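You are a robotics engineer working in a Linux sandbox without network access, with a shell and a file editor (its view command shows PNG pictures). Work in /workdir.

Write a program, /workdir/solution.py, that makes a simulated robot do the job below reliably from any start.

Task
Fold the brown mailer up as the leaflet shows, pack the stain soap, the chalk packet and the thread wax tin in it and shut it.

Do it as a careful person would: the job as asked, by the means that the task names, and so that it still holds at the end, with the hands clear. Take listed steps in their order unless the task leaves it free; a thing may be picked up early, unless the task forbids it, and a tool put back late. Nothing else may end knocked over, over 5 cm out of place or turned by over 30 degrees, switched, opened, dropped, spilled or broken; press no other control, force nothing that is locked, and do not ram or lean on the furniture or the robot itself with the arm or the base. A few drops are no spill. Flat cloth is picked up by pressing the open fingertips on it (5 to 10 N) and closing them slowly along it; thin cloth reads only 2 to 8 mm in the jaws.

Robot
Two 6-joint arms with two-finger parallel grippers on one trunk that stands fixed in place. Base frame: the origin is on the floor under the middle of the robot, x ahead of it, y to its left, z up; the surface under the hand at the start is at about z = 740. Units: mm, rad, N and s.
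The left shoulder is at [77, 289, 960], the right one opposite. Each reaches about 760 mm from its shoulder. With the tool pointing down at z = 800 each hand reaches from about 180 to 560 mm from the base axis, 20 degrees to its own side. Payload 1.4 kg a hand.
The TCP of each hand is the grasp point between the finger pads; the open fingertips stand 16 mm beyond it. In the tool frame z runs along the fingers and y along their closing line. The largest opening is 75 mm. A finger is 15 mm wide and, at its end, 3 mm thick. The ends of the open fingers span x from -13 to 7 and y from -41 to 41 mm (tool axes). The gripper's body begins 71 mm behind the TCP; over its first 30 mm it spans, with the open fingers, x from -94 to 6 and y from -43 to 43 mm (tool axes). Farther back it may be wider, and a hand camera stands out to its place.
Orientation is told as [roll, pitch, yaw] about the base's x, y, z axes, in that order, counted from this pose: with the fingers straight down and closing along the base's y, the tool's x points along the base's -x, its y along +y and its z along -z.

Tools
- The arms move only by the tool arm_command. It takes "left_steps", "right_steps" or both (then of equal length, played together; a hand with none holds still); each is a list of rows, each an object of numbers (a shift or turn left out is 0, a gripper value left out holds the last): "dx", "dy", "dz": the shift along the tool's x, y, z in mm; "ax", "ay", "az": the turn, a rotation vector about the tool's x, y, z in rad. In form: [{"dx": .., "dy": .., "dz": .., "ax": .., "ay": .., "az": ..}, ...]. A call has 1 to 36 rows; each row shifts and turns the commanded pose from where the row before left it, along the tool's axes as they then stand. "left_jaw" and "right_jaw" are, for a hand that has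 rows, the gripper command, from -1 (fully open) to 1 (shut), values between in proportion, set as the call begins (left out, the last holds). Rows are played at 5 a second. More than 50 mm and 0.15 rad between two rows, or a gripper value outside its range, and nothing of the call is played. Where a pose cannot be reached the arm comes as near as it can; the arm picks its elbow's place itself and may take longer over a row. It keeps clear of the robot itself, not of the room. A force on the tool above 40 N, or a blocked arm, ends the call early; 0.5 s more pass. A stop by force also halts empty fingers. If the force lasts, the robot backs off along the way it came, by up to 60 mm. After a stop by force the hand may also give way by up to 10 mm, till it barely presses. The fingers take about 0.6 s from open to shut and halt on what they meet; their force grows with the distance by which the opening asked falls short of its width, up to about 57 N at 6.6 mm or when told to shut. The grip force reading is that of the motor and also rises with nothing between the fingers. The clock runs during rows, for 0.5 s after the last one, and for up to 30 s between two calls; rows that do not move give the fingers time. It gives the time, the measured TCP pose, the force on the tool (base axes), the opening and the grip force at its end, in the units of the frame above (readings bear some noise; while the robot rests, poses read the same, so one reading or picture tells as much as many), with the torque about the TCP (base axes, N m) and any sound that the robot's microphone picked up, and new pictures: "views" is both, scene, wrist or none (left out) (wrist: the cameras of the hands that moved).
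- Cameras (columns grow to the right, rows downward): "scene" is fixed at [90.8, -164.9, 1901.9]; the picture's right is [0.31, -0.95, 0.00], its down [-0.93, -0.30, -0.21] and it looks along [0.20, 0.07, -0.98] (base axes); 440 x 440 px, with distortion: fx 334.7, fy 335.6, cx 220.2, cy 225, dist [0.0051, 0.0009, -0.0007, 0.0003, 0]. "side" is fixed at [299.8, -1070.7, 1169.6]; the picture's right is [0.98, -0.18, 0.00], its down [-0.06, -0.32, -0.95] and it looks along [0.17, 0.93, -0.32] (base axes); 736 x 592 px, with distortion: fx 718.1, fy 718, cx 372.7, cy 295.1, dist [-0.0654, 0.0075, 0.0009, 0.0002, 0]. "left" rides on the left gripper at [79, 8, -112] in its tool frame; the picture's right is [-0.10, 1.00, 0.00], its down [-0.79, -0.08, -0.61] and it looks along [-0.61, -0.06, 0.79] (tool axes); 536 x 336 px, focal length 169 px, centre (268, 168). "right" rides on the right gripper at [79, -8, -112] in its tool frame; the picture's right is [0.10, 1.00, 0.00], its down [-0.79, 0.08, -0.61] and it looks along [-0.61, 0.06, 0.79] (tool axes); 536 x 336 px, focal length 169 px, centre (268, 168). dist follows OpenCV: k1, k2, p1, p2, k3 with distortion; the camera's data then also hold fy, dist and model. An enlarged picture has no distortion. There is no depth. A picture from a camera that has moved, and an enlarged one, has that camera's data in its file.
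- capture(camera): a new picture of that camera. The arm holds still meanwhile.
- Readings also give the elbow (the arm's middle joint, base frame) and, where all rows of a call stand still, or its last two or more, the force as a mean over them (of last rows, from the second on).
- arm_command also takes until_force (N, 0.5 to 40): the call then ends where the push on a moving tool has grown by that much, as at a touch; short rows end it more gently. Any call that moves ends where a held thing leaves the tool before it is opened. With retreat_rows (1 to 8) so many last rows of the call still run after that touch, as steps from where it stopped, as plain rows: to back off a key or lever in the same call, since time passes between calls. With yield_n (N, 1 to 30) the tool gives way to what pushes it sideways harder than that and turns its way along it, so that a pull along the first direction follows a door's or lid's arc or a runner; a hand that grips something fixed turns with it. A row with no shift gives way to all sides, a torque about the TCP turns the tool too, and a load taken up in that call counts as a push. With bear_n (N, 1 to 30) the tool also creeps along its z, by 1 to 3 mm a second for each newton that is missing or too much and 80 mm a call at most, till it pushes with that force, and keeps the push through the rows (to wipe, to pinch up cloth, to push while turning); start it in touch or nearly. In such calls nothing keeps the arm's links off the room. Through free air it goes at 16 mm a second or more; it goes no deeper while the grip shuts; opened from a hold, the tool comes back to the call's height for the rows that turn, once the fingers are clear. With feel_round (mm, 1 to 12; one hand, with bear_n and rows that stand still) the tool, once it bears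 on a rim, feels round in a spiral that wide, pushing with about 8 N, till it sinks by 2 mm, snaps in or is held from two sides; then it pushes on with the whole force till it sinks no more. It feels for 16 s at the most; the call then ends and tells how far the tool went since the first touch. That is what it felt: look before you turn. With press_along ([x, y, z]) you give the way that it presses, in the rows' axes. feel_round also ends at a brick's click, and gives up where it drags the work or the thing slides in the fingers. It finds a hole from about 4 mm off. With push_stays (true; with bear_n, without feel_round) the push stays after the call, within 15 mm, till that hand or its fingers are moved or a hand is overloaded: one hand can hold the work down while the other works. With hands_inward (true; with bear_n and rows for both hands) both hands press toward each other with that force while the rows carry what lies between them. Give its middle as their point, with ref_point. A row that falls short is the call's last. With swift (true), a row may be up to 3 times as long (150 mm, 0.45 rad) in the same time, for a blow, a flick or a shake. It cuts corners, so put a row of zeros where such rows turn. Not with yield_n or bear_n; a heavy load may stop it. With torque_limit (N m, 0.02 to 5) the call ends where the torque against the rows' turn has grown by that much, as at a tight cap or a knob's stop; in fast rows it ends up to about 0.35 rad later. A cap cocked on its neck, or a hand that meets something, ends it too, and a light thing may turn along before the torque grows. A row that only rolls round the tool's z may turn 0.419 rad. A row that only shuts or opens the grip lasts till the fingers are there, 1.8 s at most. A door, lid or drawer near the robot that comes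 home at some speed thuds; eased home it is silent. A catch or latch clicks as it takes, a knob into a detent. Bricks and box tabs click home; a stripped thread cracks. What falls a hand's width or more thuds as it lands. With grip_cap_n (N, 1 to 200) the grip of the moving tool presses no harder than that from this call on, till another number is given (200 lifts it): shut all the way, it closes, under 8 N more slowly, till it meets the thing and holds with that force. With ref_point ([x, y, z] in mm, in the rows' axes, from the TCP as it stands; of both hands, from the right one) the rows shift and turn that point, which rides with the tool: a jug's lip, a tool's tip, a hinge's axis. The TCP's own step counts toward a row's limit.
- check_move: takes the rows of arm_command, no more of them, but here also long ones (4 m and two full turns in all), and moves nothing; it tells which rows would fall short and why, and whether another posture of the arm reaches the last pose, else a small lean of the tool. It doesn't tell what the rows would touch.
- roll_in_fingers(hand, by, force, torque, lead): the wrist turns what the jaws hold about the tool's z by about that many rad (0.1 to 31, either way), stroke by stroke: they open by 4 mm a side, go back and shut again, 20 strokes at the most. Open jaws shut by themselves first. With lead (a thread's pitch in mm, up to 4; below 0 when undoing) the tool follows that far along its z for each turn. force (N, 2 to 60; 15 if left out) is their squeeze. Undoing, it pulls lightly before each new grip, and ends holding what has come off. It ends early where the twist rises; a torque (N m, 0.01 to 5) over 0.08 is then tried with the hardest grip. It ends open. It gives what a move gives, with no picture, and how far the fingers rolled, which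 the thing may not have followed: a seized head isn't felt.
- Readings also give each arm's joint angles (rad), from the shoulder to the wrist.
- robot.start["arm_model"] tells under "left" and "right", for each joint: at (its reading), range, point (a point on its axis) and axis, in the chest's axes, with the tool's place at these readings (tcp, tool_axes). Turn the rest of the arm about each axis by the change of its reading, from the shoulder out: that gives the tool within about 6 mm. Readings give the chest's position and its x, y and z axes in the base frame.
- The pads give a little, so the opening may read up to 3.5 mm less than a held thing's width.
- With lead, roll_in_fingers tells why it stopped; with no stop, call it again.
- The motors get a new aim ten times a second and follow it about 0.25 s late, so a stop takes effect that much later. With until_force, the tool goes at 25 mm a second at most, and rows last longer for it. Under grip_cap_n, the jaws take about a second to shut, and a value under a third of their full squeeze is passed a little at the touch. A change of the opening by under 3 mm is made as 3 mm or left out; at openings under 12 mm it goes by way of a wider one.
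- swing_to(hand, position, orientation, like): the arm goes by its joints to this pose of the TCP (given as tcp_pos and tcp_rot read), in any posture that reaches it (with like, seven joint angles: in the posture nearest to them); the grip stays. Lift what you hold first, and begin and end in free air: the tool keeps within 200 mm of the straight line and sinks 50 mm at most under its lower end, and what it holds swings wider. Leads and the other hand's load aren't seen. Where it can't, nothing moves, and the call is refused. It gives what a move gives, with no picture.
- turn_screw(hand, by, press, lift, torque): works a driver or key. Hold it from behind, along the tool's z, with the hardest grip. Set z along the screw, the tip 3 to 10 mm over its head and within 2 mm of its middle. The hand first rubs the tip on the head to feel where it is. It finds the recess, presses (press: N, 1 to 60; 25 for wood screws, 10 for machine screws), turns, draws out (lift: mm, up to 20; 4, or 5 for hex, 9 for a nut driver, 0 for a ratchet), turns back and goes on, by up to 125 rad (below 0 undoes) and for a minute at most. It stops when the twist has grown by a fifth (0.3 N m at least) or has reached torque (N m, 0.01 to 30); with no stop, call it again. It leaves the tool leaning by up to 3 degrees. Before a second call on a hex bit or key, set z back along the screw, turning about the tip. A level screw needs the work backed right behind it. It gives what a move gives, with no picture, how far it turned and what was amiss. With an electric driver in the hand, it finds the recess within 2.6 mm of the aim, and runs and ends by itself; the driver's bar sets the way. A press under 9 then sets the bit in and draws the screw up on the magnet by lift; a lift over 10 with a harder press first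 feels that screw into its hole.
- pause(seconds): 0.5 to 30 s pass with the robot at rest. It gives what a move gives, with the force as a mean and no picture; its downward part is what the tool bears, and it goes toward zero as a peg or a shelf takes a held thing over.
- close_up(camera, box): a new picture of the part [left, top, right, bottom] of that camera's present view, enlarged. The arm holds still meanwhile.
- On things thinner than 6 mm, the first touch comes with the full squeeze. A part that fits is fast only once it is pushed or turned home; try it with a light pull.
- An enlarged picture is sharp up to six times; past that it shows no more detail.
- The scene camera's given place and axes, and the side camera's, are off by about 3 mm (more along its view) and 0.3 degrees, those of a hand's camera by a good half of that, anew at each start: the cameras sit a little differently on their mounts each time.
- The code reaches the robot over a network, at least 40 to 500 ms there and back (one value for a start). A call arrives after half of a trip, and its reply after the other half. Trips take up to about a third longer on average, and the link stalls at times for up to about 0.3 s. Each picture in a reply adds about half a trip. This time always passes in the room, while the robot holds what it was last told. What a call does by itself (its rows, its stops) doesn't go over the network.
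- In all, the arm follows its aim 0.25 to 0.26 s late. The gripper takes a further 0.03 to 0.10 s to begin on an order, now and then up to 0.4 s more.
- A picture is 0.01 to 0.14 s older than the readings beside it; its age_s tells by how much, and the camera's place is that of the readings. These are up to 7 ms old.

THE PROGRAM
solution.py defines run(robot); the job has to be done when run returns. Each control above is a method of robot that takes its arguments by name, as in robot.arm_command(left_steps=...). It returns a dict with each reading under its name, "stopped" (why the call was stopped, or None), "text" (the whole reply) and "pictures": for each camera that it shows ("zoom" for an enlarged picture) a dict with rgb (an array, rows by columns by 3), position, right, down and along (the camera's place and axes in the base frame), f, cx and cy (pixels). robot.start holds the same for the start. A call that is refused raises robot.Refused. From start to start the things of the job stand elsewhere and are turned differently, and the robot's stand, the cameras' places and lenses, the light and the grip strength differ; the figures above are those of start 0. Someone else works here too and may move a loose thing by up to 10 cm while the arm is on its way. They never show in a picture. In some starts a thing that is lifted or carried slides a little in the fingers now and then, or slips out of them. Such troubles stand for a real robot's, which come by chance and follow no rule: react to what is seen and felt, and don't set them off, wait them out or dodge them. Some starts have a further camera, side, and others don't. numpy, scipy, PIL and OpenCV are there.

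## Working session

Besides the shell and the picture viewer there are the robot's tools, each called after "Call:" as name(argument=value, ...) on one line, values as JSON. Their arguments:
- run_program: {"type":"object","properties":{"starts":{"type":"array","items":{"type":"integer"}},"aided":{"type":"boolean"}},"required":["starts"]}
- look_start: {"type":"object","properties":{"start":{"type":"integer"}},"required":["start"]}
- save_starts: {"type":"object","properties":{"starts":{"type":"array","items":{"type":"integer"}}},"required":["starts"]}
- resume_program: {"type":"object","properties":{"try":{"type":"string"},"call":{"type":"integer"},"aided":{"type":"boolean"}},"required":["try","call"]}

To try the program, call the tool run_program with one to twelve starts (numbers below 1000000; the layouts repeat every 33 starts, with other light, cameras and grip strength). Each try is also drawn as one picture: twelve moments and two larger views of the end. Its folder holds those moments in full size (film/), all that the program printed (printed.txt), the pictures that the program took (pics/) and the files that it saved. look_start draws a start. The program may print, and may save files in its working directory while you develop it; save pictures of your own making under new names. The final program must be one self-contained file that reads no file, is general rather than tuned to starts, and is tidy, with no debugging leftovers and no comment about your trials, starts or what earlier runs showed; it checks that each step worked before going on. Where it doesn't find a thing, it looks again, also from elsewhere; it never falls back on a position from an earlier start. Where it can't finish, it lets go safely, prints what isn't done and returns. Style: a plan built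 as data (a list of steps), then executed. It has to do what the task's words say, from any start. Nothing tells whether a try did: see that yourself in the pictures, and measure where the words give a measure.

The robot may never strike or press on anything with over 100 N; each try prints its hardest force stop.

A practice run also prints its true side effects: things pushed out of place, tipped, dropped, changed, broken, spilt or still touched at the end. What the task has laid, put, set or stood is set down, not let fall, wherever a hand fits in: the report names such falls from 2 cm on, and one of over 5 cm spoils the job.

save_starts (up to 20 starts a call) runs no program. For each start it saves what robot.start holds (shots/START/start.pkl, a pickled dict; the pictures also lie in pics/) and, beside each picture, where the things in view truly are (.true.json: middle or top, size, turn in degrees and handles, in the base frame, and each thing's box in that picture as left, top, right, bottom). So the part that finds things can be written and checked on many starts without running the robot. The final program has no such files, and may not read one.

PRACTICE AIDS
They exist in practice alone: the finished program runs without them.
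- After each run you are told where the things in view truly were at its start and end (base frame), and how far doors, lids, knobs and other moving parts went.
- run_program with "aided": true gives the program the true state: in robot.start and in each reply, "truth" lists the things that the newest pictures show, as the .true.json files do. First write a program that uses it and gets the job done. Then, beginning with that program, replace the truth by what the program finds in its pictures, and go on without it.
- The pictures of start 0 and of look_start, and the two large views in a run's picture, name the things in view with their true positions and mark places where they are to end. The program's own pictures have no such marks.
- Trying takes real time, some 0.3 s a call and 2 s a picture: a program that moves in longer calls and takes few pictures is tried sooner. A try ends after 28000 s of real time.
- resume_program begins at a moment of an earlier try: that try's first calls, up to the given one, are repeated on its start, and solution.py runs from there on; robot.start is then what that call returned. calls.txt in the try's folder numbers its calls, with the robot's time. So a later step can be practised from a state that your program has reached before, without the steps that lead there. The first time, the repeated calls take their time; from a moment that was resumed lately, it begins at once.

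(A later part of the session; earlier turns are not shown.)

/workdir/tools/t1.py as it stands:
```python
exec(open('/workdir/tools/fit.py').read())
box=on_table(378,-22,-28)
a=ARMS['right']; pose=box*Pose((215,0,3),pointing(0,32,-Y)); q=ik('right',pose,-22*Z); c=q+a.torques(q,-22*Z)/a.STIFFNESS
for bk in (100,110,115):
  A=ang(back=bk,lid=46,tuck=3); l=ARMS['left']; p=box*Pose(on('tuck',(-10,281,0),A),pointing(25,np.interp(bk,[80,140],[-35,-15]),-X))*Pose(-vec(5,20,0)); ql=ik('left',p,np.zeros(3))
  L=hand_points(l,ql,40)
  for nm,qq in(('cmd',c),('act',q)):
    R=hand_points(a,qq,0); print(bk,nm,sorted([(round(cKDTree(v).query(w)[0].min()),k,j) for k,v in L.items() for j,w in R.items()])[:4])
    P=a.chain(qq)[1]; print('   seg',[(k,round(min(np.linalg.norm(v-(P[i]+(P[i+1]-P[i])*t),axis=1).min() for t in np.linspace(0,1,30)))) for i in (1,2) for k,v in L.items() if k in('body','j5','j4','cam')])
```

```bash
cd /workdir && wc -l src/*.py && cat src/60_items.py
```

```text
  110 src/10_base.py
   83 src/20_mailer.py
   21 src/25_items.py
  189 src/30_vision.py
   89 src/32_shape.py
   72 src/35_find.py
  323 src/40_arm.py
  347 src/50_job.py
  276 src/60_items.py
  426 src/70_fold.py
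   27 src/80_plan.py
   38 src/90_run.py
 2001 total


# ---- handling the things

GRASP_HEIGHT = 7
SEARCH_SIGHTS = [WATCH, ASIDE, (330, 330, 980, 0, 15, 0), (300, 130, 1000, -30, 15, -30), (300, 260, 960, -90, 0, 0),
                 (270, 340, 960, 100, 0, 0), (270, 500, 960, 100, 0, 0), (480, 380, 1000, 0, 25, 0)]


def spot_item(work, item):
    """Where a thing lies; if that is not known, look for it with all cameras, and with the hands moved about."""
    for sight, camera in product(SEARCH_SIGHTS, CAMERAS):
        if not work.places.get(item):
            work.park(sight)
            work.places[item] = work.table.search(work.body.view(camera), item)
    if not work.places[item]:
        raise Failed(f"the {item.name} is not to be seen")
    return work.places[item]


def glance(work, hand, item, near, hidden=0):
    """Look for a thing near a pose through a hand's camera; so many mm of it may be hidden."""
    work.places[item] = find_item(work.body.view(hand), item, near.p[:2] - 160, near.p[:2] + 160, 16 + hidden)
    return work.places[item]


def neighbours(work, item):
    return [(i, pose) for i, pose in work.places.items() if pose and i != item]


def hand_for(pose):
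    return "left" if pose.p[1] > 0 else "right"


def hover(grasp):
    return Waypoint(grasp.shifted(45 * Z - 55 * grasp.r[:, 2]))


def plan_grasp(work, item, pose, packing):
    """The grasp across a thing's width: at its packing lean, or at any lean and a little askew. None if there is none."""
    if packing and pose.p[0] < 270:
        return None
    hand = hand_for(pose)
    arm, outward = work.arms[hand], azimuth(from_shoulder(hand, pose.p))
    if item.length == item.width:
        choices = [(abs(off) / 3, outward + off, 0) for off in (0, 30, -30, 60, -60)]
    else:
        quarters = (0, 90, 180, 270) if item.length < 60 else (0, 180)
        choices = [(abs(wrap(pose.yaw + quarter - outward)) / 10 + abs(skew), pose.yaw + quarter + skew, skew)
                   for quarter, skew in product(quarters, (0,) if packing else (0, 10, -10, 18, -18))]
    leans = [item.lean] if packing else [item.lean, -15, 0, 10, 20, 30, 41]
    for _, yaw, _, lean in sorted((cost + abs(lean - item.lean) / 8, yaw, skew, lean)
                                  for (cost, yaw, skew), lean in product(choices, leans)):
        grasp = Pose(pose.p + GRASP_HEIGHT * Z, facing(yaw, lean, yaw))
        fingers = grasp([(x, y, 0) for x in (-12, 6) for y in (-44, 44)])
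        if all(gap_to(i, p, fingers).min() > 3 for i, p in neighbours(work, item)) \
                and min(arm.slack(grasp), arm.slack(hover(grasp).pose)) > 8:
            return grasp
    return None


def pick(work, item, packing):
    """Take a thing after a last look through the hand's camera.

    Returns the hand and its pose in the thing's frame, or None if the thing does not lie as it was thought to.
    """
    hand, planned = hand_for(work.places[item]), plan_grasp(work, item, work.places[item], packing)
    work.park(hands=[other(hand)])
    work.body.travel({hand: [hover(planned)]}, jaws={hand: 75}, rest=6)
    pose = glance(work, hand, item, planned)
    grasp = pose and plan_grasp(work, item, pose, packing)
    if not grasp or np.linalg.norm(planned.twist_to(grasp) / np.repeat((25, 0.6), 3)) > 1:
        return None
    work.places[item] = None
    work.body.follow(hand, [Waypoint(grasp.shifted(up * Z - back * grasp.r[:, 2]))
                            for up, back in ((35, 20), (28, 5), (18, 0), (8, 0), (0, 0))])
    work.body.grip(hand, 0, rest=6, grip_cap_n=25)
    work.laden.add(hand)
    check_held(work, hand, item)
    return hand, Pose(GRASP_HEIGHT * Z, turn(Z, 90 - azimuth(grasp.r[:, 1])) @ grasp.r)


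def check_held(work, hand, item):
    if not item.width - 6 < work.arms[hand].width < item.width + 20:
        work.laden.discard(hand)
        raise Failed(f"the {item.name} is not between the fingers")


def carry(work, hand, item, waypoints, step=25):
    """Take a held thing from waypoint to waypoint, giving the robot's beam a berth."""
    arm = work.arms[hand]
    for waypoint in waypoints:
        way = [next((p for p in (pose.shifted(x * X) for x in range(0, 91, 10)) if arm.slack(p) > 6), pose)
               for pose in between(arm.goal, [waypoint.pose], 50, 0.2)[:-1]]
        work.body.move({hand: [*map(Waypoint, way), waypoint]}, step)
        check_held(work, hand, item)


def drag(work, item, swept):
    """Draw a thing that is too far off or too near for a grasp to where it can be taken.

    The fingertips hook behind it; where they do not reach so far, they bear on its top.
    """
    pose = work.places[item]
    hand = hand_for(pose)
    out = from_shoulder(hand, pose.p)
    pull, r = X, facing(0, np.interp(pose.p[0], (160, 190), (-24, -14)), 0)
    if np.linalg.norm(out) > 400:
        pull = -vec(*unit(out), 0)
        r = turn(np.cross(Z, pull), np.clip((np.linalg.norm(out) - 420) / 4.5, 20, 60)) @ facing(azimuth(out) - 90 * side(hand))
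    way = pose.p + np.outer(range(-40, 121, 20), pull)
    for neighbour, place in neighbours(work, item):
        if gap_to(neighbour, place, way).min() < 55 and plan_grasp(work, neighbour, place, False):
            set_aside(work, neighbour, np.r_[swept, way + 25 * np.cross(pull, Z), way - 25 * np.cross(pull, Z)])
    work.park(hands=[other(hand)])
    work.body.travel({hand: [hover(Pose(pose.p + item.height * Z - 20 * pull, r))]}, jaws={hand: 75}, rest=6)
    seen = glance(work, hand, item, pose)
    if seen and np.linalg.norm(seen.p - pose.p) < 25:
        top, work.places[item] = seen.p + item.height * Z, None
        start = next((point for point in top - np.outer(range(50, 0, -8), pull)
                      if work.arms[hand].slack(Pose(point, r)) > 8 and work.table.room(point) > 25), top)
        work.body.follow(hand, [Waypoint(Pose(start + up * Z - back * r[:, 2], r)) for up, back in ((25, 20), (15, 5), (6, 0))],
                         jaws={hand: 0})
        work.body.move({hand: [Waypoint(Pose(start, r), -4 * Z), Waypoint(Pose(top + 90 * pull, r), 3 * pull - 4 * Z)]}, 8)
        work.withdraw(hand, 60)


def swept_points(work):
    """Points of the table that the mailer will pass over or stand on."""
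    first, second = raising_place(work.table), working_place(work.table)
    poses = plan_slide(work.table, work.box, first)[::2] + slide_path(first, second, second.yaw - first.yaw)[::2]
    fingers = [first([(40, -160, 0), (-10, 350, 0)]), second([(-300, -10, 0), (300, -10, 0)])]
    return np.concatenate(fingers + [pose(np.r_[BLANK_RIM[0][::5], PRESS_SPOTS[::4]]) for pose in poses + [first, second]])


def waiting_place(work, item, hand, grip, swept):
    """A free place for a thing, where the hand that holds it can put it down and later take it for packing."""
    spots = np.array([(x, -side(hand) * y, TABLE) for x, y in product(range(290, 620, 15), range(290, 560, 15))])
    gaps = [np.linalg.norm(spots[:, None] - swept, axis=-1).min(1) - 75, work.table.room(spots) - 130,
            work.table.inset(spots) - 50, spots[:, 0] - work.table.low[0] - 85]
    gaps += [np.linalg.norm(spots - pose.p, axis=1) - 105 for _, pose in neighbours(work, item)]
    merit = np.minimum(np.min(gaps, 0), 15) - np.abs(np.linalg.norm(from_shoulder(hand, spots), axis=1) - 350) / 30 \
        - np.linalg.norm(spots - work.arms[hand].goal.p, axis=1) / 60
    for spot, askew in product(spots[np.argsort(-merit)[:60]], (0, 35, 60)):
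        pose = on_table(*spot[:2], azimuth(from_shoulder(hand, spot)) + askew * side(hand))
        if work.arms[hand].slack((pose * grip).shifted((-15, 0, 28))) > 10 and plan_grasp(work, item, pose.shifted(-15 * X), True):
            return pose
    raise Failed(f"there is no free place for the {item.name}")


def set_aside(work, item, swept):
    """See to it that a thing lies clear of the swept points, where it can be taken for packing."""
    gap = 35
    for _ in range(7):
        pose = spot_item(work, item)
        if gap_to(item, pose, swept).min() > gap and plan_grasp(work, item, pose, True):
            return
        if plan_grasp(work, item, pose, False) is None:
            drag(work, item, swept)
        elif taken := pick(work, item, False):
            hand, grip = taken
            place = waiting_place(work, item, hand, grip, swept)
            down, held = Waypoint(place * grip), work.arms[hand].goal
            carry(work, hand, item, [Waypoint(held.shifted(24 * Z - 8 * held.r[:, 2])), down.shifted(28 * Z)])
            carry(work, hand, item, [down.shifted(6 * Z), Waypoint(down.pose, -3 * Z)], 6)
            work.withdraw(hand, 70, 75)
            work.laden.clear()
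            glance(work, hand, item, place)
            gap = 10
    raise Failed(f"the {item.name} does not get to a free place")


def clear_table(work):
    places = {item: spot_item(work, item) for item in ITEMS}
    swept = swept_points(work)
    for item in sorted(ITEMS, key=lambda i: np.linalg.norm(from_shoulder(hand_for(places[i]), places[i].p))):
        set_aside(work, item, swept)
    work.look()


def packed(work, item):
    return (np.abs(work.box.inverse()(spot_item(work, item).p)[:2]) < (85, 50)).all()


def set_down(work, hand, item, down, heights):
    """Lower a held thing on to the mailer's floor, let go of it there and look at it from above."""
    work.body.follow(hand, [down.shifted(h * Z) for h in heights])
    check_held(work, hand, item)
    work.body.move({hand: [Waypoint(down.pose, -3 * Z)]}, 3, rest=1)
    work.body.move({hand: [down]})
    work.body.grip(hand, work.arms[hand].width + 11, grip_cap_n=200)
    work.laden.clear()
    work.retakes[item] = 0
    work.body.move({hand: [down.shifted(25 * Z), down.shifted(90 * Z)]}, 15)
    work.body.grip(hand, 75)
    glance(work, hand, item, down.pose, 22)


def bring_in(work, item):
    """Set a thing on the mailer's floor; next to a side wall it goes down on its inner edge first."""
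    for _ in range(4):
        set_aside(work, item, work.box([(x, y, 0) for x in range(-100, 101, 25) for y in range(-60, 61, 30)]))
        work.look()
        if taken := pick(work, item, True):
            break
    else:
        raise Failed(f"the {item.name} is not where a hand can take it")
    hand, grip = taken
    s, held = side(hand), work.arms[hand].goal
    flat = Pose((*item.spot, CARD), turn(Z, 90))
    down = Waypoint(work.box * hinge(flat.p + np.sign(item.roll) * item.width / 2 * X, Y, item.roll) * flat * grip)
    low, beside = (Waypoint(work.box * Pose(spot, flat.r) * grip) for spot in ((225 * s, -5, 32), (215 * s, -45, 95)))
    above = Waypoint(work.box * Pose((item.spot[0], min(item.spot[1], -15), 95), flat.r) * grip)
    work.retakes[item] = 3
    carry(work, hand, item, [Waypoint(held.shifted(28 * Z)), low, beside, above, down.shifted(80 * Z)])
    set_down(work, hand, item, down, (65, 50, 36, 26, 14, 5))
    work.body.move({hand: [above, beside]}, 15)


def retake(work, item):
    """Take up a thing that has slipped out of the fingers into the mailer, and set it down in its own third of the floor."""
    def astride(x, y, z):
        x, y = np.clip((x, y), (-60, -28), (60, 24))
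        return work.tip((x, y, z), pointing(np.interp(x, (-60, -40, 40, 60), (-13, 0, 0, 13)), np.interp(y, (-28, 24), (11, 38)), -Y))

    pose = work.places[item]
    x, y, _ = work.box.inverse()(pose.p)
    hand = "right" if x > 0 else "left"
    gate = work.tip((200 * side(hand), -45, 130), leaning(hand, 0, 20))
    work.retakes[item] -= 1
    work.body.travel({hand: [gate, astride(x, y, 120)]}, jaws={hand: 75}, rest=3)
    x, y, _ = work.box.inverse()((glance(work, hand, item, pose, 22) or pose).p)
    work.places[item] = None
    work.body.follow(hand, [astride(x, y, z) for z in (85, 62, 46, 34)], jaws={hand: item.width + 18})
    work.body.move({hand: [Waypoint(astride(x, y, CARD + GRASP_HEIGHT).pose, -2 * Z)]}, 4)
    work.body.grip(hand, 0, rest=6, grip_cap_n=25)
    work.laden.add(hand)
    check_held(work, hand, item)
    lane, y = np.clip(item.spot[0], -52, 52), max(y + 5, -15)
    work.body.move({hand: [astride(x, y, 38), astride(lane, y, 38)]}, 8)
    set_down(work, hand, item, astride(lane, y, CARD + GRASP_HEIGHT), (22, 12, 5))
    work.body.move({hand: [astride(lane, -15, 120), gate]}, 15)


def pack(work, item):
    if not packed(work, item):
        bring_in(work, item)
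    elif work.retakes.get(item):
        retake(work, item)
    work.look()
    if not packed(work, item):
        raise Failed(f"the {item.name} is not in the mailer")


def clear_lane(work):
    """With the fingertips on their tops, draw packed things back from where the tuck is to go down inside the front wall."""
    for _ in range(6):
        work.look("lid")
        lane = work.box([(x, -51, 0) for x in range(-85, 86, 5)])
        seen = [(item, find_item(view, item, work.box.p[:2] - 130, work.box.p[:2] + 130, 30))
                for item, view in product(ITEMS, work.views)]
        close = [(item, pose) for item, pose in seen if pose and gap_to(item, pose, lane).min() < 0]
        if not close:
            return
        item, pose = close[0]
        top = vec(*np.clip(work.box.inverse()(pose.p)[:2], (-65, -30), (65, 0)), CARD + item.height)
        hand = "right" if top[0] > 0 else "left"
        r = leaning(hand, 0, 15)
        work.hold_side(other(hand), -45)
        work.body.travel({hand: [work.tip((170 * side(hand), -50, 150), r), work.tip(top + (0, -15, 90), r)]}, jaws={hand: 0})
        work.body.follow(hand, [work.tip(top + height * Z, r) for height in (60, 40, 24, 12)])
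        work.body.move({hand: [work.tip(top, r), work.tip(top, r, force=-3 * Z)]}, 3)
        work.body.follow(hand, [work.tip(top + back * Y, r, force=2 * Y - 3 * Z) for back in (4, 8, 12)], 3)
        for h in (hand, other(hand)):
            work.withdraw(h)
    print("A packed thing may still lie in the tuck's way.")
```

```bash
cd /workdir && cat src/50_job.py && cat src/80_plan.py src/90_run.py && cat exp/t1.py && cat build.py
```

```text
# ---------------------------------------------------------------- ways to hold the hands

def facing(yaw, lean=0, towards=0):
    """A tool orientation: fingers down and turned by yaw, then leant so that the tips lead towards an azimuth."""
    return turn(turn(Z, towards) @ -Y, lean) @ turn(Z, yaw) @ DOWN


def pointing(lean_x, lean_y, camera):
    """A tool orientation whose tips lead by these angles along x and y, with the hand's camera towards a direction."""
    z = unit((np.tan(np.radians(lean_x)), np.tan(np.radians(lean_y)), -1))
    y = unit(np.cross(z, camera))
    return np.c_[np.cross(y, z), y, z]


def side(hand):
    """The sign of the mailer's x on a hand's side, once the mailer faces the robot."""
    return 1 if hand == "right" else -1


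def other(hand):
    return HANDS[hand == "left"]


def leaning(hand, outward, backward, camera=-90):
    """`pointing` as the right hand would, with the camera towards an azimuth; the left hand's is the mirror image."""
    return pointing(side(hand) * outward, backward, turn(Z, camera) @ X * (side(hand), 1, 1))


def from_shoulder(hand, points):
    return np.asarray(points)[..., :2] - (60, -300 * side(hand))


def natural(hand, point):
    """The most upright pose in which a hand easily reaches a point."""
    out = from_shoulder(hand, point)
    return Pose(point, facing(azimuth(out), max(0, (np.linalg.norm(out) - 385) / 6.3), azimuth(out)))


def along(value, table):
    """Interpolates the row of a table whose first column has this value."""
    table = np.array(table, float)
    return [np.interp(value, table[:, 0], column) for column in table.T[1:]]


# ---------------------------------------------------------------- where the mailer goes

MIDDLE = vec(0, 55, 0)


def _press_spots():
    polygons = [np.array(p[3], np.float32) for p in PANELS.values()]
    return np.array([(x, y, CARD) for x in range(-225, 226, 15) for y in range(-112, 300, 15)
                     if max(cv2.pointPolygonTest(g, (x, y), True) for g in polygons) > 8
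                     and np.linalg.norm(BLANK_RIM[0] - (x, y, CARD), axis=1).min() > 28])


PRESS_SPOTS = _press_spots()


def slide_path(start, goal, turning):
    """Poses of the blank while it turns about its middle and that middle goes straight."""
    a, b = start(MIDDLE), goal(MIDDLE)
    n = int(max(abs(turning) / 4, np.linalg.norm(b - a) / 10)) + 1
    return [on_table(*(a + (b - a) * t)[:2], start.yaw + turning * t) * Pose(-MIDDLE) for t in np.arange(n + 1) / n]


def crowding(table, poses):
    """A cost that grows as the flat blank comes near other things."""
    rims = np.array([pose(BLANK_RIM[0][::4]) for pose in poses])
    return (np.maximum(0, 40 - table.room(rims).min(1)) ** 2).sum()


def raising_place(table):
    """Where the front and back walls are raised: askew, so that each hand reaches one, and clear of the robot's beam."""
    return min((on_table(415, y, -30) for y in range(-20, 81, 10)), key=lambda place: place.p[1] + crowding(table, [place]))


def working_place(table):
    """Where the mailer stands for the rest of the job: square in front of the robot."""
    return on_table(np.interp(table.low[0], (150, 200, 310, 350), (375, 395, 395, 425)), 0, -90)


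def plan_slide(table, start, goal):
    """The blank's best path from start to goal, straight or by way of a place with room to turn."""
    short = wrap(goal.yaw - start.yaw)
    paths = []
    for turning in [short] + [short - 360 * np.sign(short)] * int(abs(short) > 100):
        paths.append(slide_path(start, goal, turning))
        for x, y, share in product(range(0, 81, 40), range(-40, 121, 40), (0, 0.5)):
            via = on_table(max(350, table.low[0] + 110) + x, y, start.yaw + share * turning) * Pose(-MIDDLE)
            paths.append(slide_path(start, via, share * turning) + slide_path(via, goal, (1 - share) * turning)[1:])
    return min(paths, key=lambda path: crowding(table, path) + 30 * len(path))


# ---------------------------------------------------------------- the job

def sight_pose(hand, x, y, z, yaw, lean, towards):
    """A pose given for the left hand; the right hand's is the mirror image."""
    s = -side(hand)
    return Pose((x, s * y, z), facing(s * yaw, lean, s * towards))


WATCH = (280, 250, 1040, -45, 35, -45)
ASIDE = (180, 520, 970, 30, 5, 30)


class Work:
    """What is known of the scene, and the moves that all steps share. Points are in the mailer's frame."""

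    def __init__(self, robot):
        self.body = Body(robot)
        self.arms = self.body.arms
        self.box, self.table = None, None
        self.shape = dict.fromkeys(PANELS, 0)
        self.places, self.retakes, self.laden, self.latched = {}, {}, set(), set()

    def park(self, sight=WATCH, hands=HANDS):
        poses = {h: sight_pose(h, *sight) for h in hands}
        ways = {h: [Waypoint(pose)] for h, pose in poses.items() if np.linalg.norm(self.arms[h].goal.p - pose.p) > 15}
        if ways:
            self.body.travel(ways, jaws=dict.fromkeys(ways, 75))
            for hand in hands:
                self.body.anchor(hand)

    def around(self, margin, flat=()):
        """Points that enclose the mailer, also if some of its creases should be flat."""
        points = [corners(name, pose, 0) for shape in (self.shape, {**self.shape, **dict.fromkeys(flat, 0)})
                  for name, pose in panel_poses(self.box, shape).items()]
        return (np.concatenate(points)[:, None] + cuboid((-margin, -margin, 0), (margin, margin, 0))).reshape(-1, 3)

    def look(self, *creases):
        """Find the mailer and measure these creases, and those of its walls and lid that may have given way."""
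        watched = [name for name in (("lid",) if self.latched else ("floor", "front", "back", "lid")) if self.shape[name]]
        watched += [name for name in PANELS if "ear" in name and PANELS[name][0] in watched]
        locked = [f"{hand} {name}" for hand in self.latched for name in ("top", "inner", "front ear", "back ear")]
        for hand in self.latched:
            self.shape.update(dict.fromkeys((*locked, f"{hand} outer", "front", "back"), 90), floor=0)
        loose = [name for name in PANELS if name in (*creases, *watched) and name not in locked]
        expected = self.box
        for sight, margin in ((WATCH, 45), (WATCH, 100), (ASIDE, 200)):
            self.park(sight)
            self.views = [self.body.view("scene", self.around(margin, creases))]
            found, share = search_mailer(self.views[0], self.box, self.shape, 44, margin + 90)
            if share > 0.2:
                moved, self.box = np.linalg.norm(found.p - self.box.p), found
                if moved < margin:
                    break
        else:
            raise Failed("the mailer is not to be seen")
        self.box = fit_mailer(self.views[0], self.box, self.shape, loose)
        if loose:
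            self.park()
            self.views += [self.body.view(hand, self.around(25, creases)) for hand in HANDS]
            guesses = [self.box, expected] if apart(self.box, expected) > 3 else [self.box]
            self.box, self.shape = fit_shape(self.views, guesses, self.shape, loose)

    def tip(self, point, r, finger=(0, 0, 0), force=(0, 0, 0)):
        """The waypoint that puts a point of the fingers at a point with a force."""
        pose, force = self.box * Pose(point, r) * Pose(-np.asarray(finger)), self.box.r @ force
        return Waypoint(pose, force, np.cross(pose.r @ finger, force))

    def panel(self, name, angles={}):
        return panel_poses(Pose(), {**self.shape, **angles})[name]

    def against(self, name, spot, angles, r, finger=(0, 0, 0), across=0, inward=0):
        """The waypoint that pushes a spot of a panel's outer face, across the panel and towards its crease."""
        pose = self.panel(name, angles)
        point = pose(spot)
        point[2] = max(point[2], 0)
        return self.tip(point, r, finger, pose.r @ (across * Z + inward * np.cross(PANELS[name][2], Z)))

    def where(self, hand, finger=(0, 0, 0)):
        return self.box.inverse()(self.arms[hand].pose()(finger))

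    def hold(self, hand, point, r, force=20):
        """Press a flat panel on the table with shut fingertips, partly along them to spare the wrist."""
        point = vec(*point, CARD)
        self.body.travel({hand: [self.tip(point - 90 * r[:, 2] + 30 * Z, r)]}, jaws={hand: 0})
        self.body.move({hand: [self.tip(point + 20 * Z, r), self.tip(point + 4 * Z, r),
                               self.tip(point, r, force=force * unit(r[:, 2] * (0.4, 0.4, 0) - Z))]}, step=15)

    def pinch(self, hand, panel, **options):
        self.body.grip(hand, 0, **options)
        if not 0.8 < self.arms[hand].width < 6:
            raise Failed(f"the {panel} is not between the fingers")

    def on_front(self, hand, angle, force=0, back=0):
        """The waypoint at which the fingers stand astride the front wall and press it on the table."""
        r = leaning(hand, -24, 90 - angle, 0)
        return self.tip(self.panel("front", {"front": angle})((58 * side(hand), -104, 1.5)) - back * r[:, 2], r, force=-force * Z)

    def pinch_front(self, hand, force):
        """Take the front wall between the fingers, set it upright and press the mailer on the table by it."""
        gate = self.on_front(hand, 87).shifted(self.box.r @ (120 * side(hand), -15, 110))
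        self.body.travel({hand: [gate, self.on_front(hand, 87, back=70)]}, jaws={hand: 44})
        self.body.follow(hand, [self.on_front(hand, 87, back=back) for back in (40, 15, 0)])
        self.pinch(hand, "front wall")
        self.body.move({hand: [self.on_front(hand, 87, force)]})
        self.shape["front"] = 87

    def hold_side(self, hand, y=0):
        """Press the mailer on the table by the top of a side wall, clear of the lid's way."""
        s, r, top = side(hand), leaning(hand, -36, 5), vec(100.5 * side(hand), y, 72)
        self.body.travel({hand: [self.tip((220 * s, y / 2 - 30, 170), r), self.tip(top + (25 * s, 0, 45), r)]}, jaws={hand: 0})
        for _ in range(3):
            self.body.follow(hand, [self.tip(top + height * Z, r) for height in (25, 14, 6)])
            self.body.move({hand: [self.tip(top, r), self.tip(top, r, force=(-2.5 * s, 0, -18))]}, 5, rest=2)
            slip = self.where(hand) - top
            if slip[2] > -9:
                return
            self.withdraw(hand, 30)
            top[0] -= 4 * np.sign(slip[0])
        raise Failed(f"the {hand} hand slips off the side wall")

    def withdraw(self, hand, by=90, opening=None):
        """Take the load off, open the fingers if told to, and draw back along them; or upwards, if the robot is in the way."""
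        arm = self.arms[hand]
        rest, way = Waypoint(arm.goal), -by * arm.goal.r[:, 2]
        if berth(arm.nominal(arm.aim).shifted(way + 12 * Z)) < 15:
            way = by * Z
        if opening:
            self.body.move({hand: [rest]}, step=5)
            self.body.grip(hand, opening, grip_cap_n=200)
        self.body.move({hand: [rest, rest.shifted(12 * Z), rest.shifted(12 * Z + way)]}, rest=2)

    def let_go(self):
        """After a trouble: set down what is carried, take the load off both hands, free the fingers and draw them back."""
        for hand in sorted(HANDS, key=lambda h: np.linalg.norm(self.arms[h].push[:3])):
            arm = self.arms[hand]
            if arm.goal.p[2] < TABLE + 200:
                try:
                    if hand in self.laden:
                        self.laden.discard(hand)
                        self.body.move({hand: [Waypoint(Pose((*arm.goal.p[:2], TABLE + GRASP_HEIGHT), arm.goal.r), -3 * Z)]}, 6, rest=2)
                        arm.goal = arm.pose()
                    self.withdraw(hand, 70, min(75, arm.width + 25) if 0.8 < arm.width else None)
                except (Failed, self.body.robot.Refused) as trouble:
                    print(f"The {hand} hand does not draw back freely: {trouble}.")

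    def catch(self, hand, edge, inward, r, finger):
        """Set a fingertip on the table outside a flat panel's edge and slide it in; whether it met the edge."""
        edge = vec(*edge, 0)
        for gap in (5, 8, 11):
            start = edge - gap * inward
            self.body.move({hand: [self.tip(start + 25 * Z, r, finger), self.tip(start + 8 * Z, r, finger)]}, step=15)
            self.body.move({hand: [self.tip(start, r, finger), self.tip(start, r, finger, -4 * Z)]}, step=3)
            landed = self.where(hand, finger)
            goal = landed + inward * ((edge - landed) @ inward)
            self.body.move({hand: [self.tip(landed, r, finger, 1.5 * inward - 4 * Z),
                                   self.tip(goal, r, finger, 3 * inward - 4 * Z),
                                   self.tip(goal, r, finger, 5 * inward - 4 * Z)]}, step=2, rest=1)
            caught = self.where(hand, finger)
            if (edge - landed) @ inward > -1 and (caught - edge) @ inward < 6 and caught[2] - landed[2] < 2:
                return True
            self.body.move({hand: [self.tip(caught - 12 * inward + 3 * Z, r, finger)]})
        return False


# ---- getting ready

SIGHTS = [(330, 200, 900, 0, 10, -30), (360, 120, 830, -70, 10, -60), (300, 90, 850, -120, 25, -90),
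          (400, 60, 820, 20, 35, 0), (380, 0, 830, -40, 35, -100), (280, 60, 820, 40, 5, 0),
          (380, 180, 810, -20, 25, -120)]
CLOSE_SIGHTS = [(400, 150, 800, -10, 45, -85), (400, 20, 810, 80, 25, -40), (440, 90, 830, -90, 30, -30),
                (360, 60, 800, -25, 45, -35), WATCH]


def survey(work):
    """Find the blank and the table, and correct the overhead camera's pose by the blank."""
    work.park(ASIDE)
    whole = work.body.view("scene")
    rough, share = search_mailer(whole, on_table(450, 0, 0), work.shape, 180, 300)
    if share < 0.5:
        raise Failed("the blank is not in the picture")
    view = work.body.view("scene", rough(cuboid((-270, -150, 0), (270, 330, 0))))
    given = view.pose = work.body.lenses["scene"].pose
    fit_to_blank(view, rough, 12)
    seen = given * view.pose.inverse() * rough
    middle = seen(MIDDLE)
    middle = given.p + (middle - given.p) * (TABLE - given.p[2]) / (middle[2] - given.p[2])
    work.box = on_table(*middle[:2], seen.yaw) * Pose(-MIDDLE)
    view.pose = given
    fit_to_blank(view, work.box, 5, (4, 0.005))
    whole.pose = work.body.overhead = view.pose
    work.table = Table(whole, work.box)
    found = {item: work.table.search(whole, item) for item in ITEMS}
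    work.places = {item: pose for item, pose in found.items() if pose}


def calibrate(work, hand, sights):
    """Learn where a hand truly is from its camera's pictures of the flat blank."""
    arm, before = work.arms[hand], work.box
    known, errors = list(arm.sightings), arm.errors
    for pose in [sight_pose(hand, *sight) for sight in sights]:
        if arm.slack(pose) < 5:
            continue
        work.body.travel({hand: [Waypoint(pose)]}, rest=2)
        view = work.body.view(hand)
        agree, information = fit_to_blank(view, work.box, 25 if len(arm.sightings) < 3 else 12)
        if agree > 50:
            arm.learn(view.pose, information)
    work.look()
    if apart(work.box, before) > 5:
        arm.sightings, arm.errors = known, errors
        raise Failed("the blank moved while it served as the reference")
    if len(arm.sightings) < 3:
        raise Failed(f"the {hand} hand's camera does not see the blank")


def slide_stroke(work, path):
    """Press on the flat blank with both hands and take it as far along a path as they reach."""
    tracks = np.array([pose(PRESS_SPOTS) for pose in path])
    room = {}
    for h in HANDS:
        out = np.linalg.norm(from_shoulder(h, tracks), axis=-1)
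        room[h] = np.minimum.reduce([590 - out, out - 250, tracks[..., 0] - max(work.table.low[0] + 25, 300),
                                     150 - np.linalg.norm(tracks - tracks[0], axis=-1)])
    spans = np.linalg.norm(PRESS_SPOTS[:, None] - PRESS_SPOTS, axis=-1) - 200
    across = tracks[:, :, None, 1] - tracks[:, None, :, 1] - 180
    margin = np.minimum(np.minimum(room["left"][:, :, None], room["right"][:, None]), np.minimum(spans, across))
    margin = np.minimum.accumulate(margin)
    last = int((margin.max((1, 2)) >= 0).sum()) - 1
    if last < 1:
        raise Failed("the blank is out of reach")
    ways = {h: tracks[:last + 1, i] for h, i in zip(HANDS, np.unravel_index(margin[last].argmax(), spans.shape))}

    def at(hand, point, height=0, force=(0, 0, 0)):
        return Waypoint(natural(hand, point).shifted(height * Z), force)

    work.body.travel({h: [at(h, w[0], 60)] for h, w in ways.items()}, jaws=dict.fromkeys(HANDS, 0))
    work.body.move({h: [at(h, w[0], 10), at(h, w[0], 0, -10 * Z)] for h, w in ways.items()}, step=12)
    work.body.move({h: [at(h, p, 0, 5 * unit(d) - 10 * Z) for p, d in zip(w, np.gradient(w, axis=0))]
                    for h, w in ways.items()}, step=40)
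    work.body.move({h: [at(h, w[-1], 0, -8 * Z), at(h, w[-1], 5), at(h, w[-1], 60)] for h, w in ways.items()})
    work.box = path[last]


def slide_blank(work):
    goal = raising_place(work.table)
    for _ in range(12):
        if close_to(work.box, goal, 12, 3.5):
            return
        slide_stroke(work, plan_slide(work.table, work.box, goal))
        work.look()
    raise Failed("the blank does not slide into place")


# ---------------------------------------------------------------- the plan
# `angles` are the ranges in which creases must be seen after a step; `ready` sees to the mailer's place before it.

Step = namedtuple("Step", "name action arguments angles ready", defaults=((), {}, None))
FLAT, RAISED, UPRIGHT, BENT, SQUARE, SHUT = (-5, 8), (42, 102), (77, 102), (70, 120), (85, 103), (88.5, 103)
EARS = {h: {f"{h} back ear": EAR_IN, f"{h} front ear": EAR_IN} for h in HANDS}
ROLLED = {h: {f"{h} outer": SQUARE, f"{h} top": BENT, f"{h} inner": BENT, **EARS[h]} for h in HANDS}

PLAN = [
    Step("find the blank", survey),
    *[Step(f"calibrate the {h} arm", calibrate, (h, SIGHTS)) for h in HANDS],
    Step("clear the table round the blank", clear_table),
    Step("slide the blank within reach", slide_blank),
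    *[Step(f"refine the {h} arm's calibration", calibrate, (h, CLOSE_SIGHTS), {}, place_askew) for h in HANDS],
    Step("crease the back wall", crease_back, (), {"floor": RAISED, "back": RAISED, "front": (-5, 70)}, place_askew),
    Step("crease the front wall", crease_front, (), {"floor": FLAT, "front": RAISED}),
    Step("fold the front wall up", fold_front, (), {"front": UPRIGHT}, place_askew),
    Step("fold the back wall up", fold_back, (), {"back": UPRIGHT, "lid": (-30, 45)}, place_askew),
    *[Step(f"fold the {h} ears in", fold_ears, (h,), EARS[h], place_square) for h in ("right", "left")],
    *[Step(f"roll the {h} side wall in", roll_side, (h,), ROLLED[h], place_square) for h in ("right", "left")],
    *[Step(f"pack the {item.name}", pack, (item,), {}, place_square) for item in ITEMS],
    Step("make way for the tuck", clear_lane, (), {}, place_square),
    *[Step(f"fold the {h} wing", fold_wing, (h,), {f"{h} wing": SQUARE}, place_square) for h in ("right", "left")],
    Step("fold the tuck and shut the lid", shut_lid, ("right",), {"lid": SHUT, "tuck": BENT}, place_square),
]


def amiss(work, step):
    """Look at the mailer; what is not as the step asks."""
    work.look(*step.angles)
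    faults = [f"the {name} stands at {work.shape[name]:.0f} degrees" for name, (low, high) in step.angles.items()
              if not low <= work.shape[name] <= high]
    return faults + [f"the {h} tabs are not home" for h in HANDS if f"{h} inner" in step.angles and h not in work.latched]


def attempt(work, step):
    """Carry out one step and check it. Returns whether it was done.

    After a trouble the step is begun anew; after several it is enough that the mailer looks as the step asks.
    """
    for again in range(6):
        try:
            if again and work.table and not amiss(work, step) and step.angles and again > 2:
                return True
            if step.ready:
                step.ready(work)
            step.action(work, *step.arguments)
            if step.angles and (faults := amiss(work, step)):
                raise Failed(" and ".join(faults))
            return True
        except (Failed, work.body.robot.Refused) as trouble:
            print(f"Trouble at '{step.name}': {trouble}.")
            work.let_go()
    return False


def run(robot):
    work = Work(robot)
    for index, step in enumerate(PLAN):
        if not attempt(work, step):
            print("Not done:", "; ".join(step.name for step in PLAN[index:]))
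            return
    print("The mailer is folded, packed and shut.")
def experiment(work,nxt):
    global TRACE
    work.retakes[CHALK]=3
    TRACE=lambda f,l,n: 2 if f=='retake' and l>=line('work.body.move({hand: [Waypoint(astride(x, y, CARD + GRASP') else 0
    steps(work,nxt,nxt)
#!/usr/bin/env python3
"""build.py EXPERIMENT [CHECKPOINT.pkl ...]: assemble a development solution.py; build.py final: the program itself"""
import sys,glob,base64,zlib,pickle,os
src=''.join(open(f).read() for f in sorted(glob.glob('src/[1-9]*.py')))
states=[]
for path in sys.argv[2:]:
    if '/' not in path: run,step=path.split(':'); path=f'runs/{run}/ck_{step}.pkl'
    raw=open(path,'rb').read(); n=pickle.loads(raw)[0]
    t=[float(l.split()[1]) for l in open(os.path.dirname(path)+'/calls.txt') if l.split()[0]==str(n)][0]
    states.append((t,base64.b64encode(zlib.compress(raw)).decode()))
    print('try',path.split('/')[-2],'call',n,'time',t)
out=src if sys.argv[1]=='final' else src+open('exp/dev.py').read()+f'\nSTATES={states!r}\nSOURCE={src!r}\n'+open(f'exp/{sys.argv[1]}.py').read()
compile(out,'solution.py','exec'); open('solution.py','w').write(out)
```

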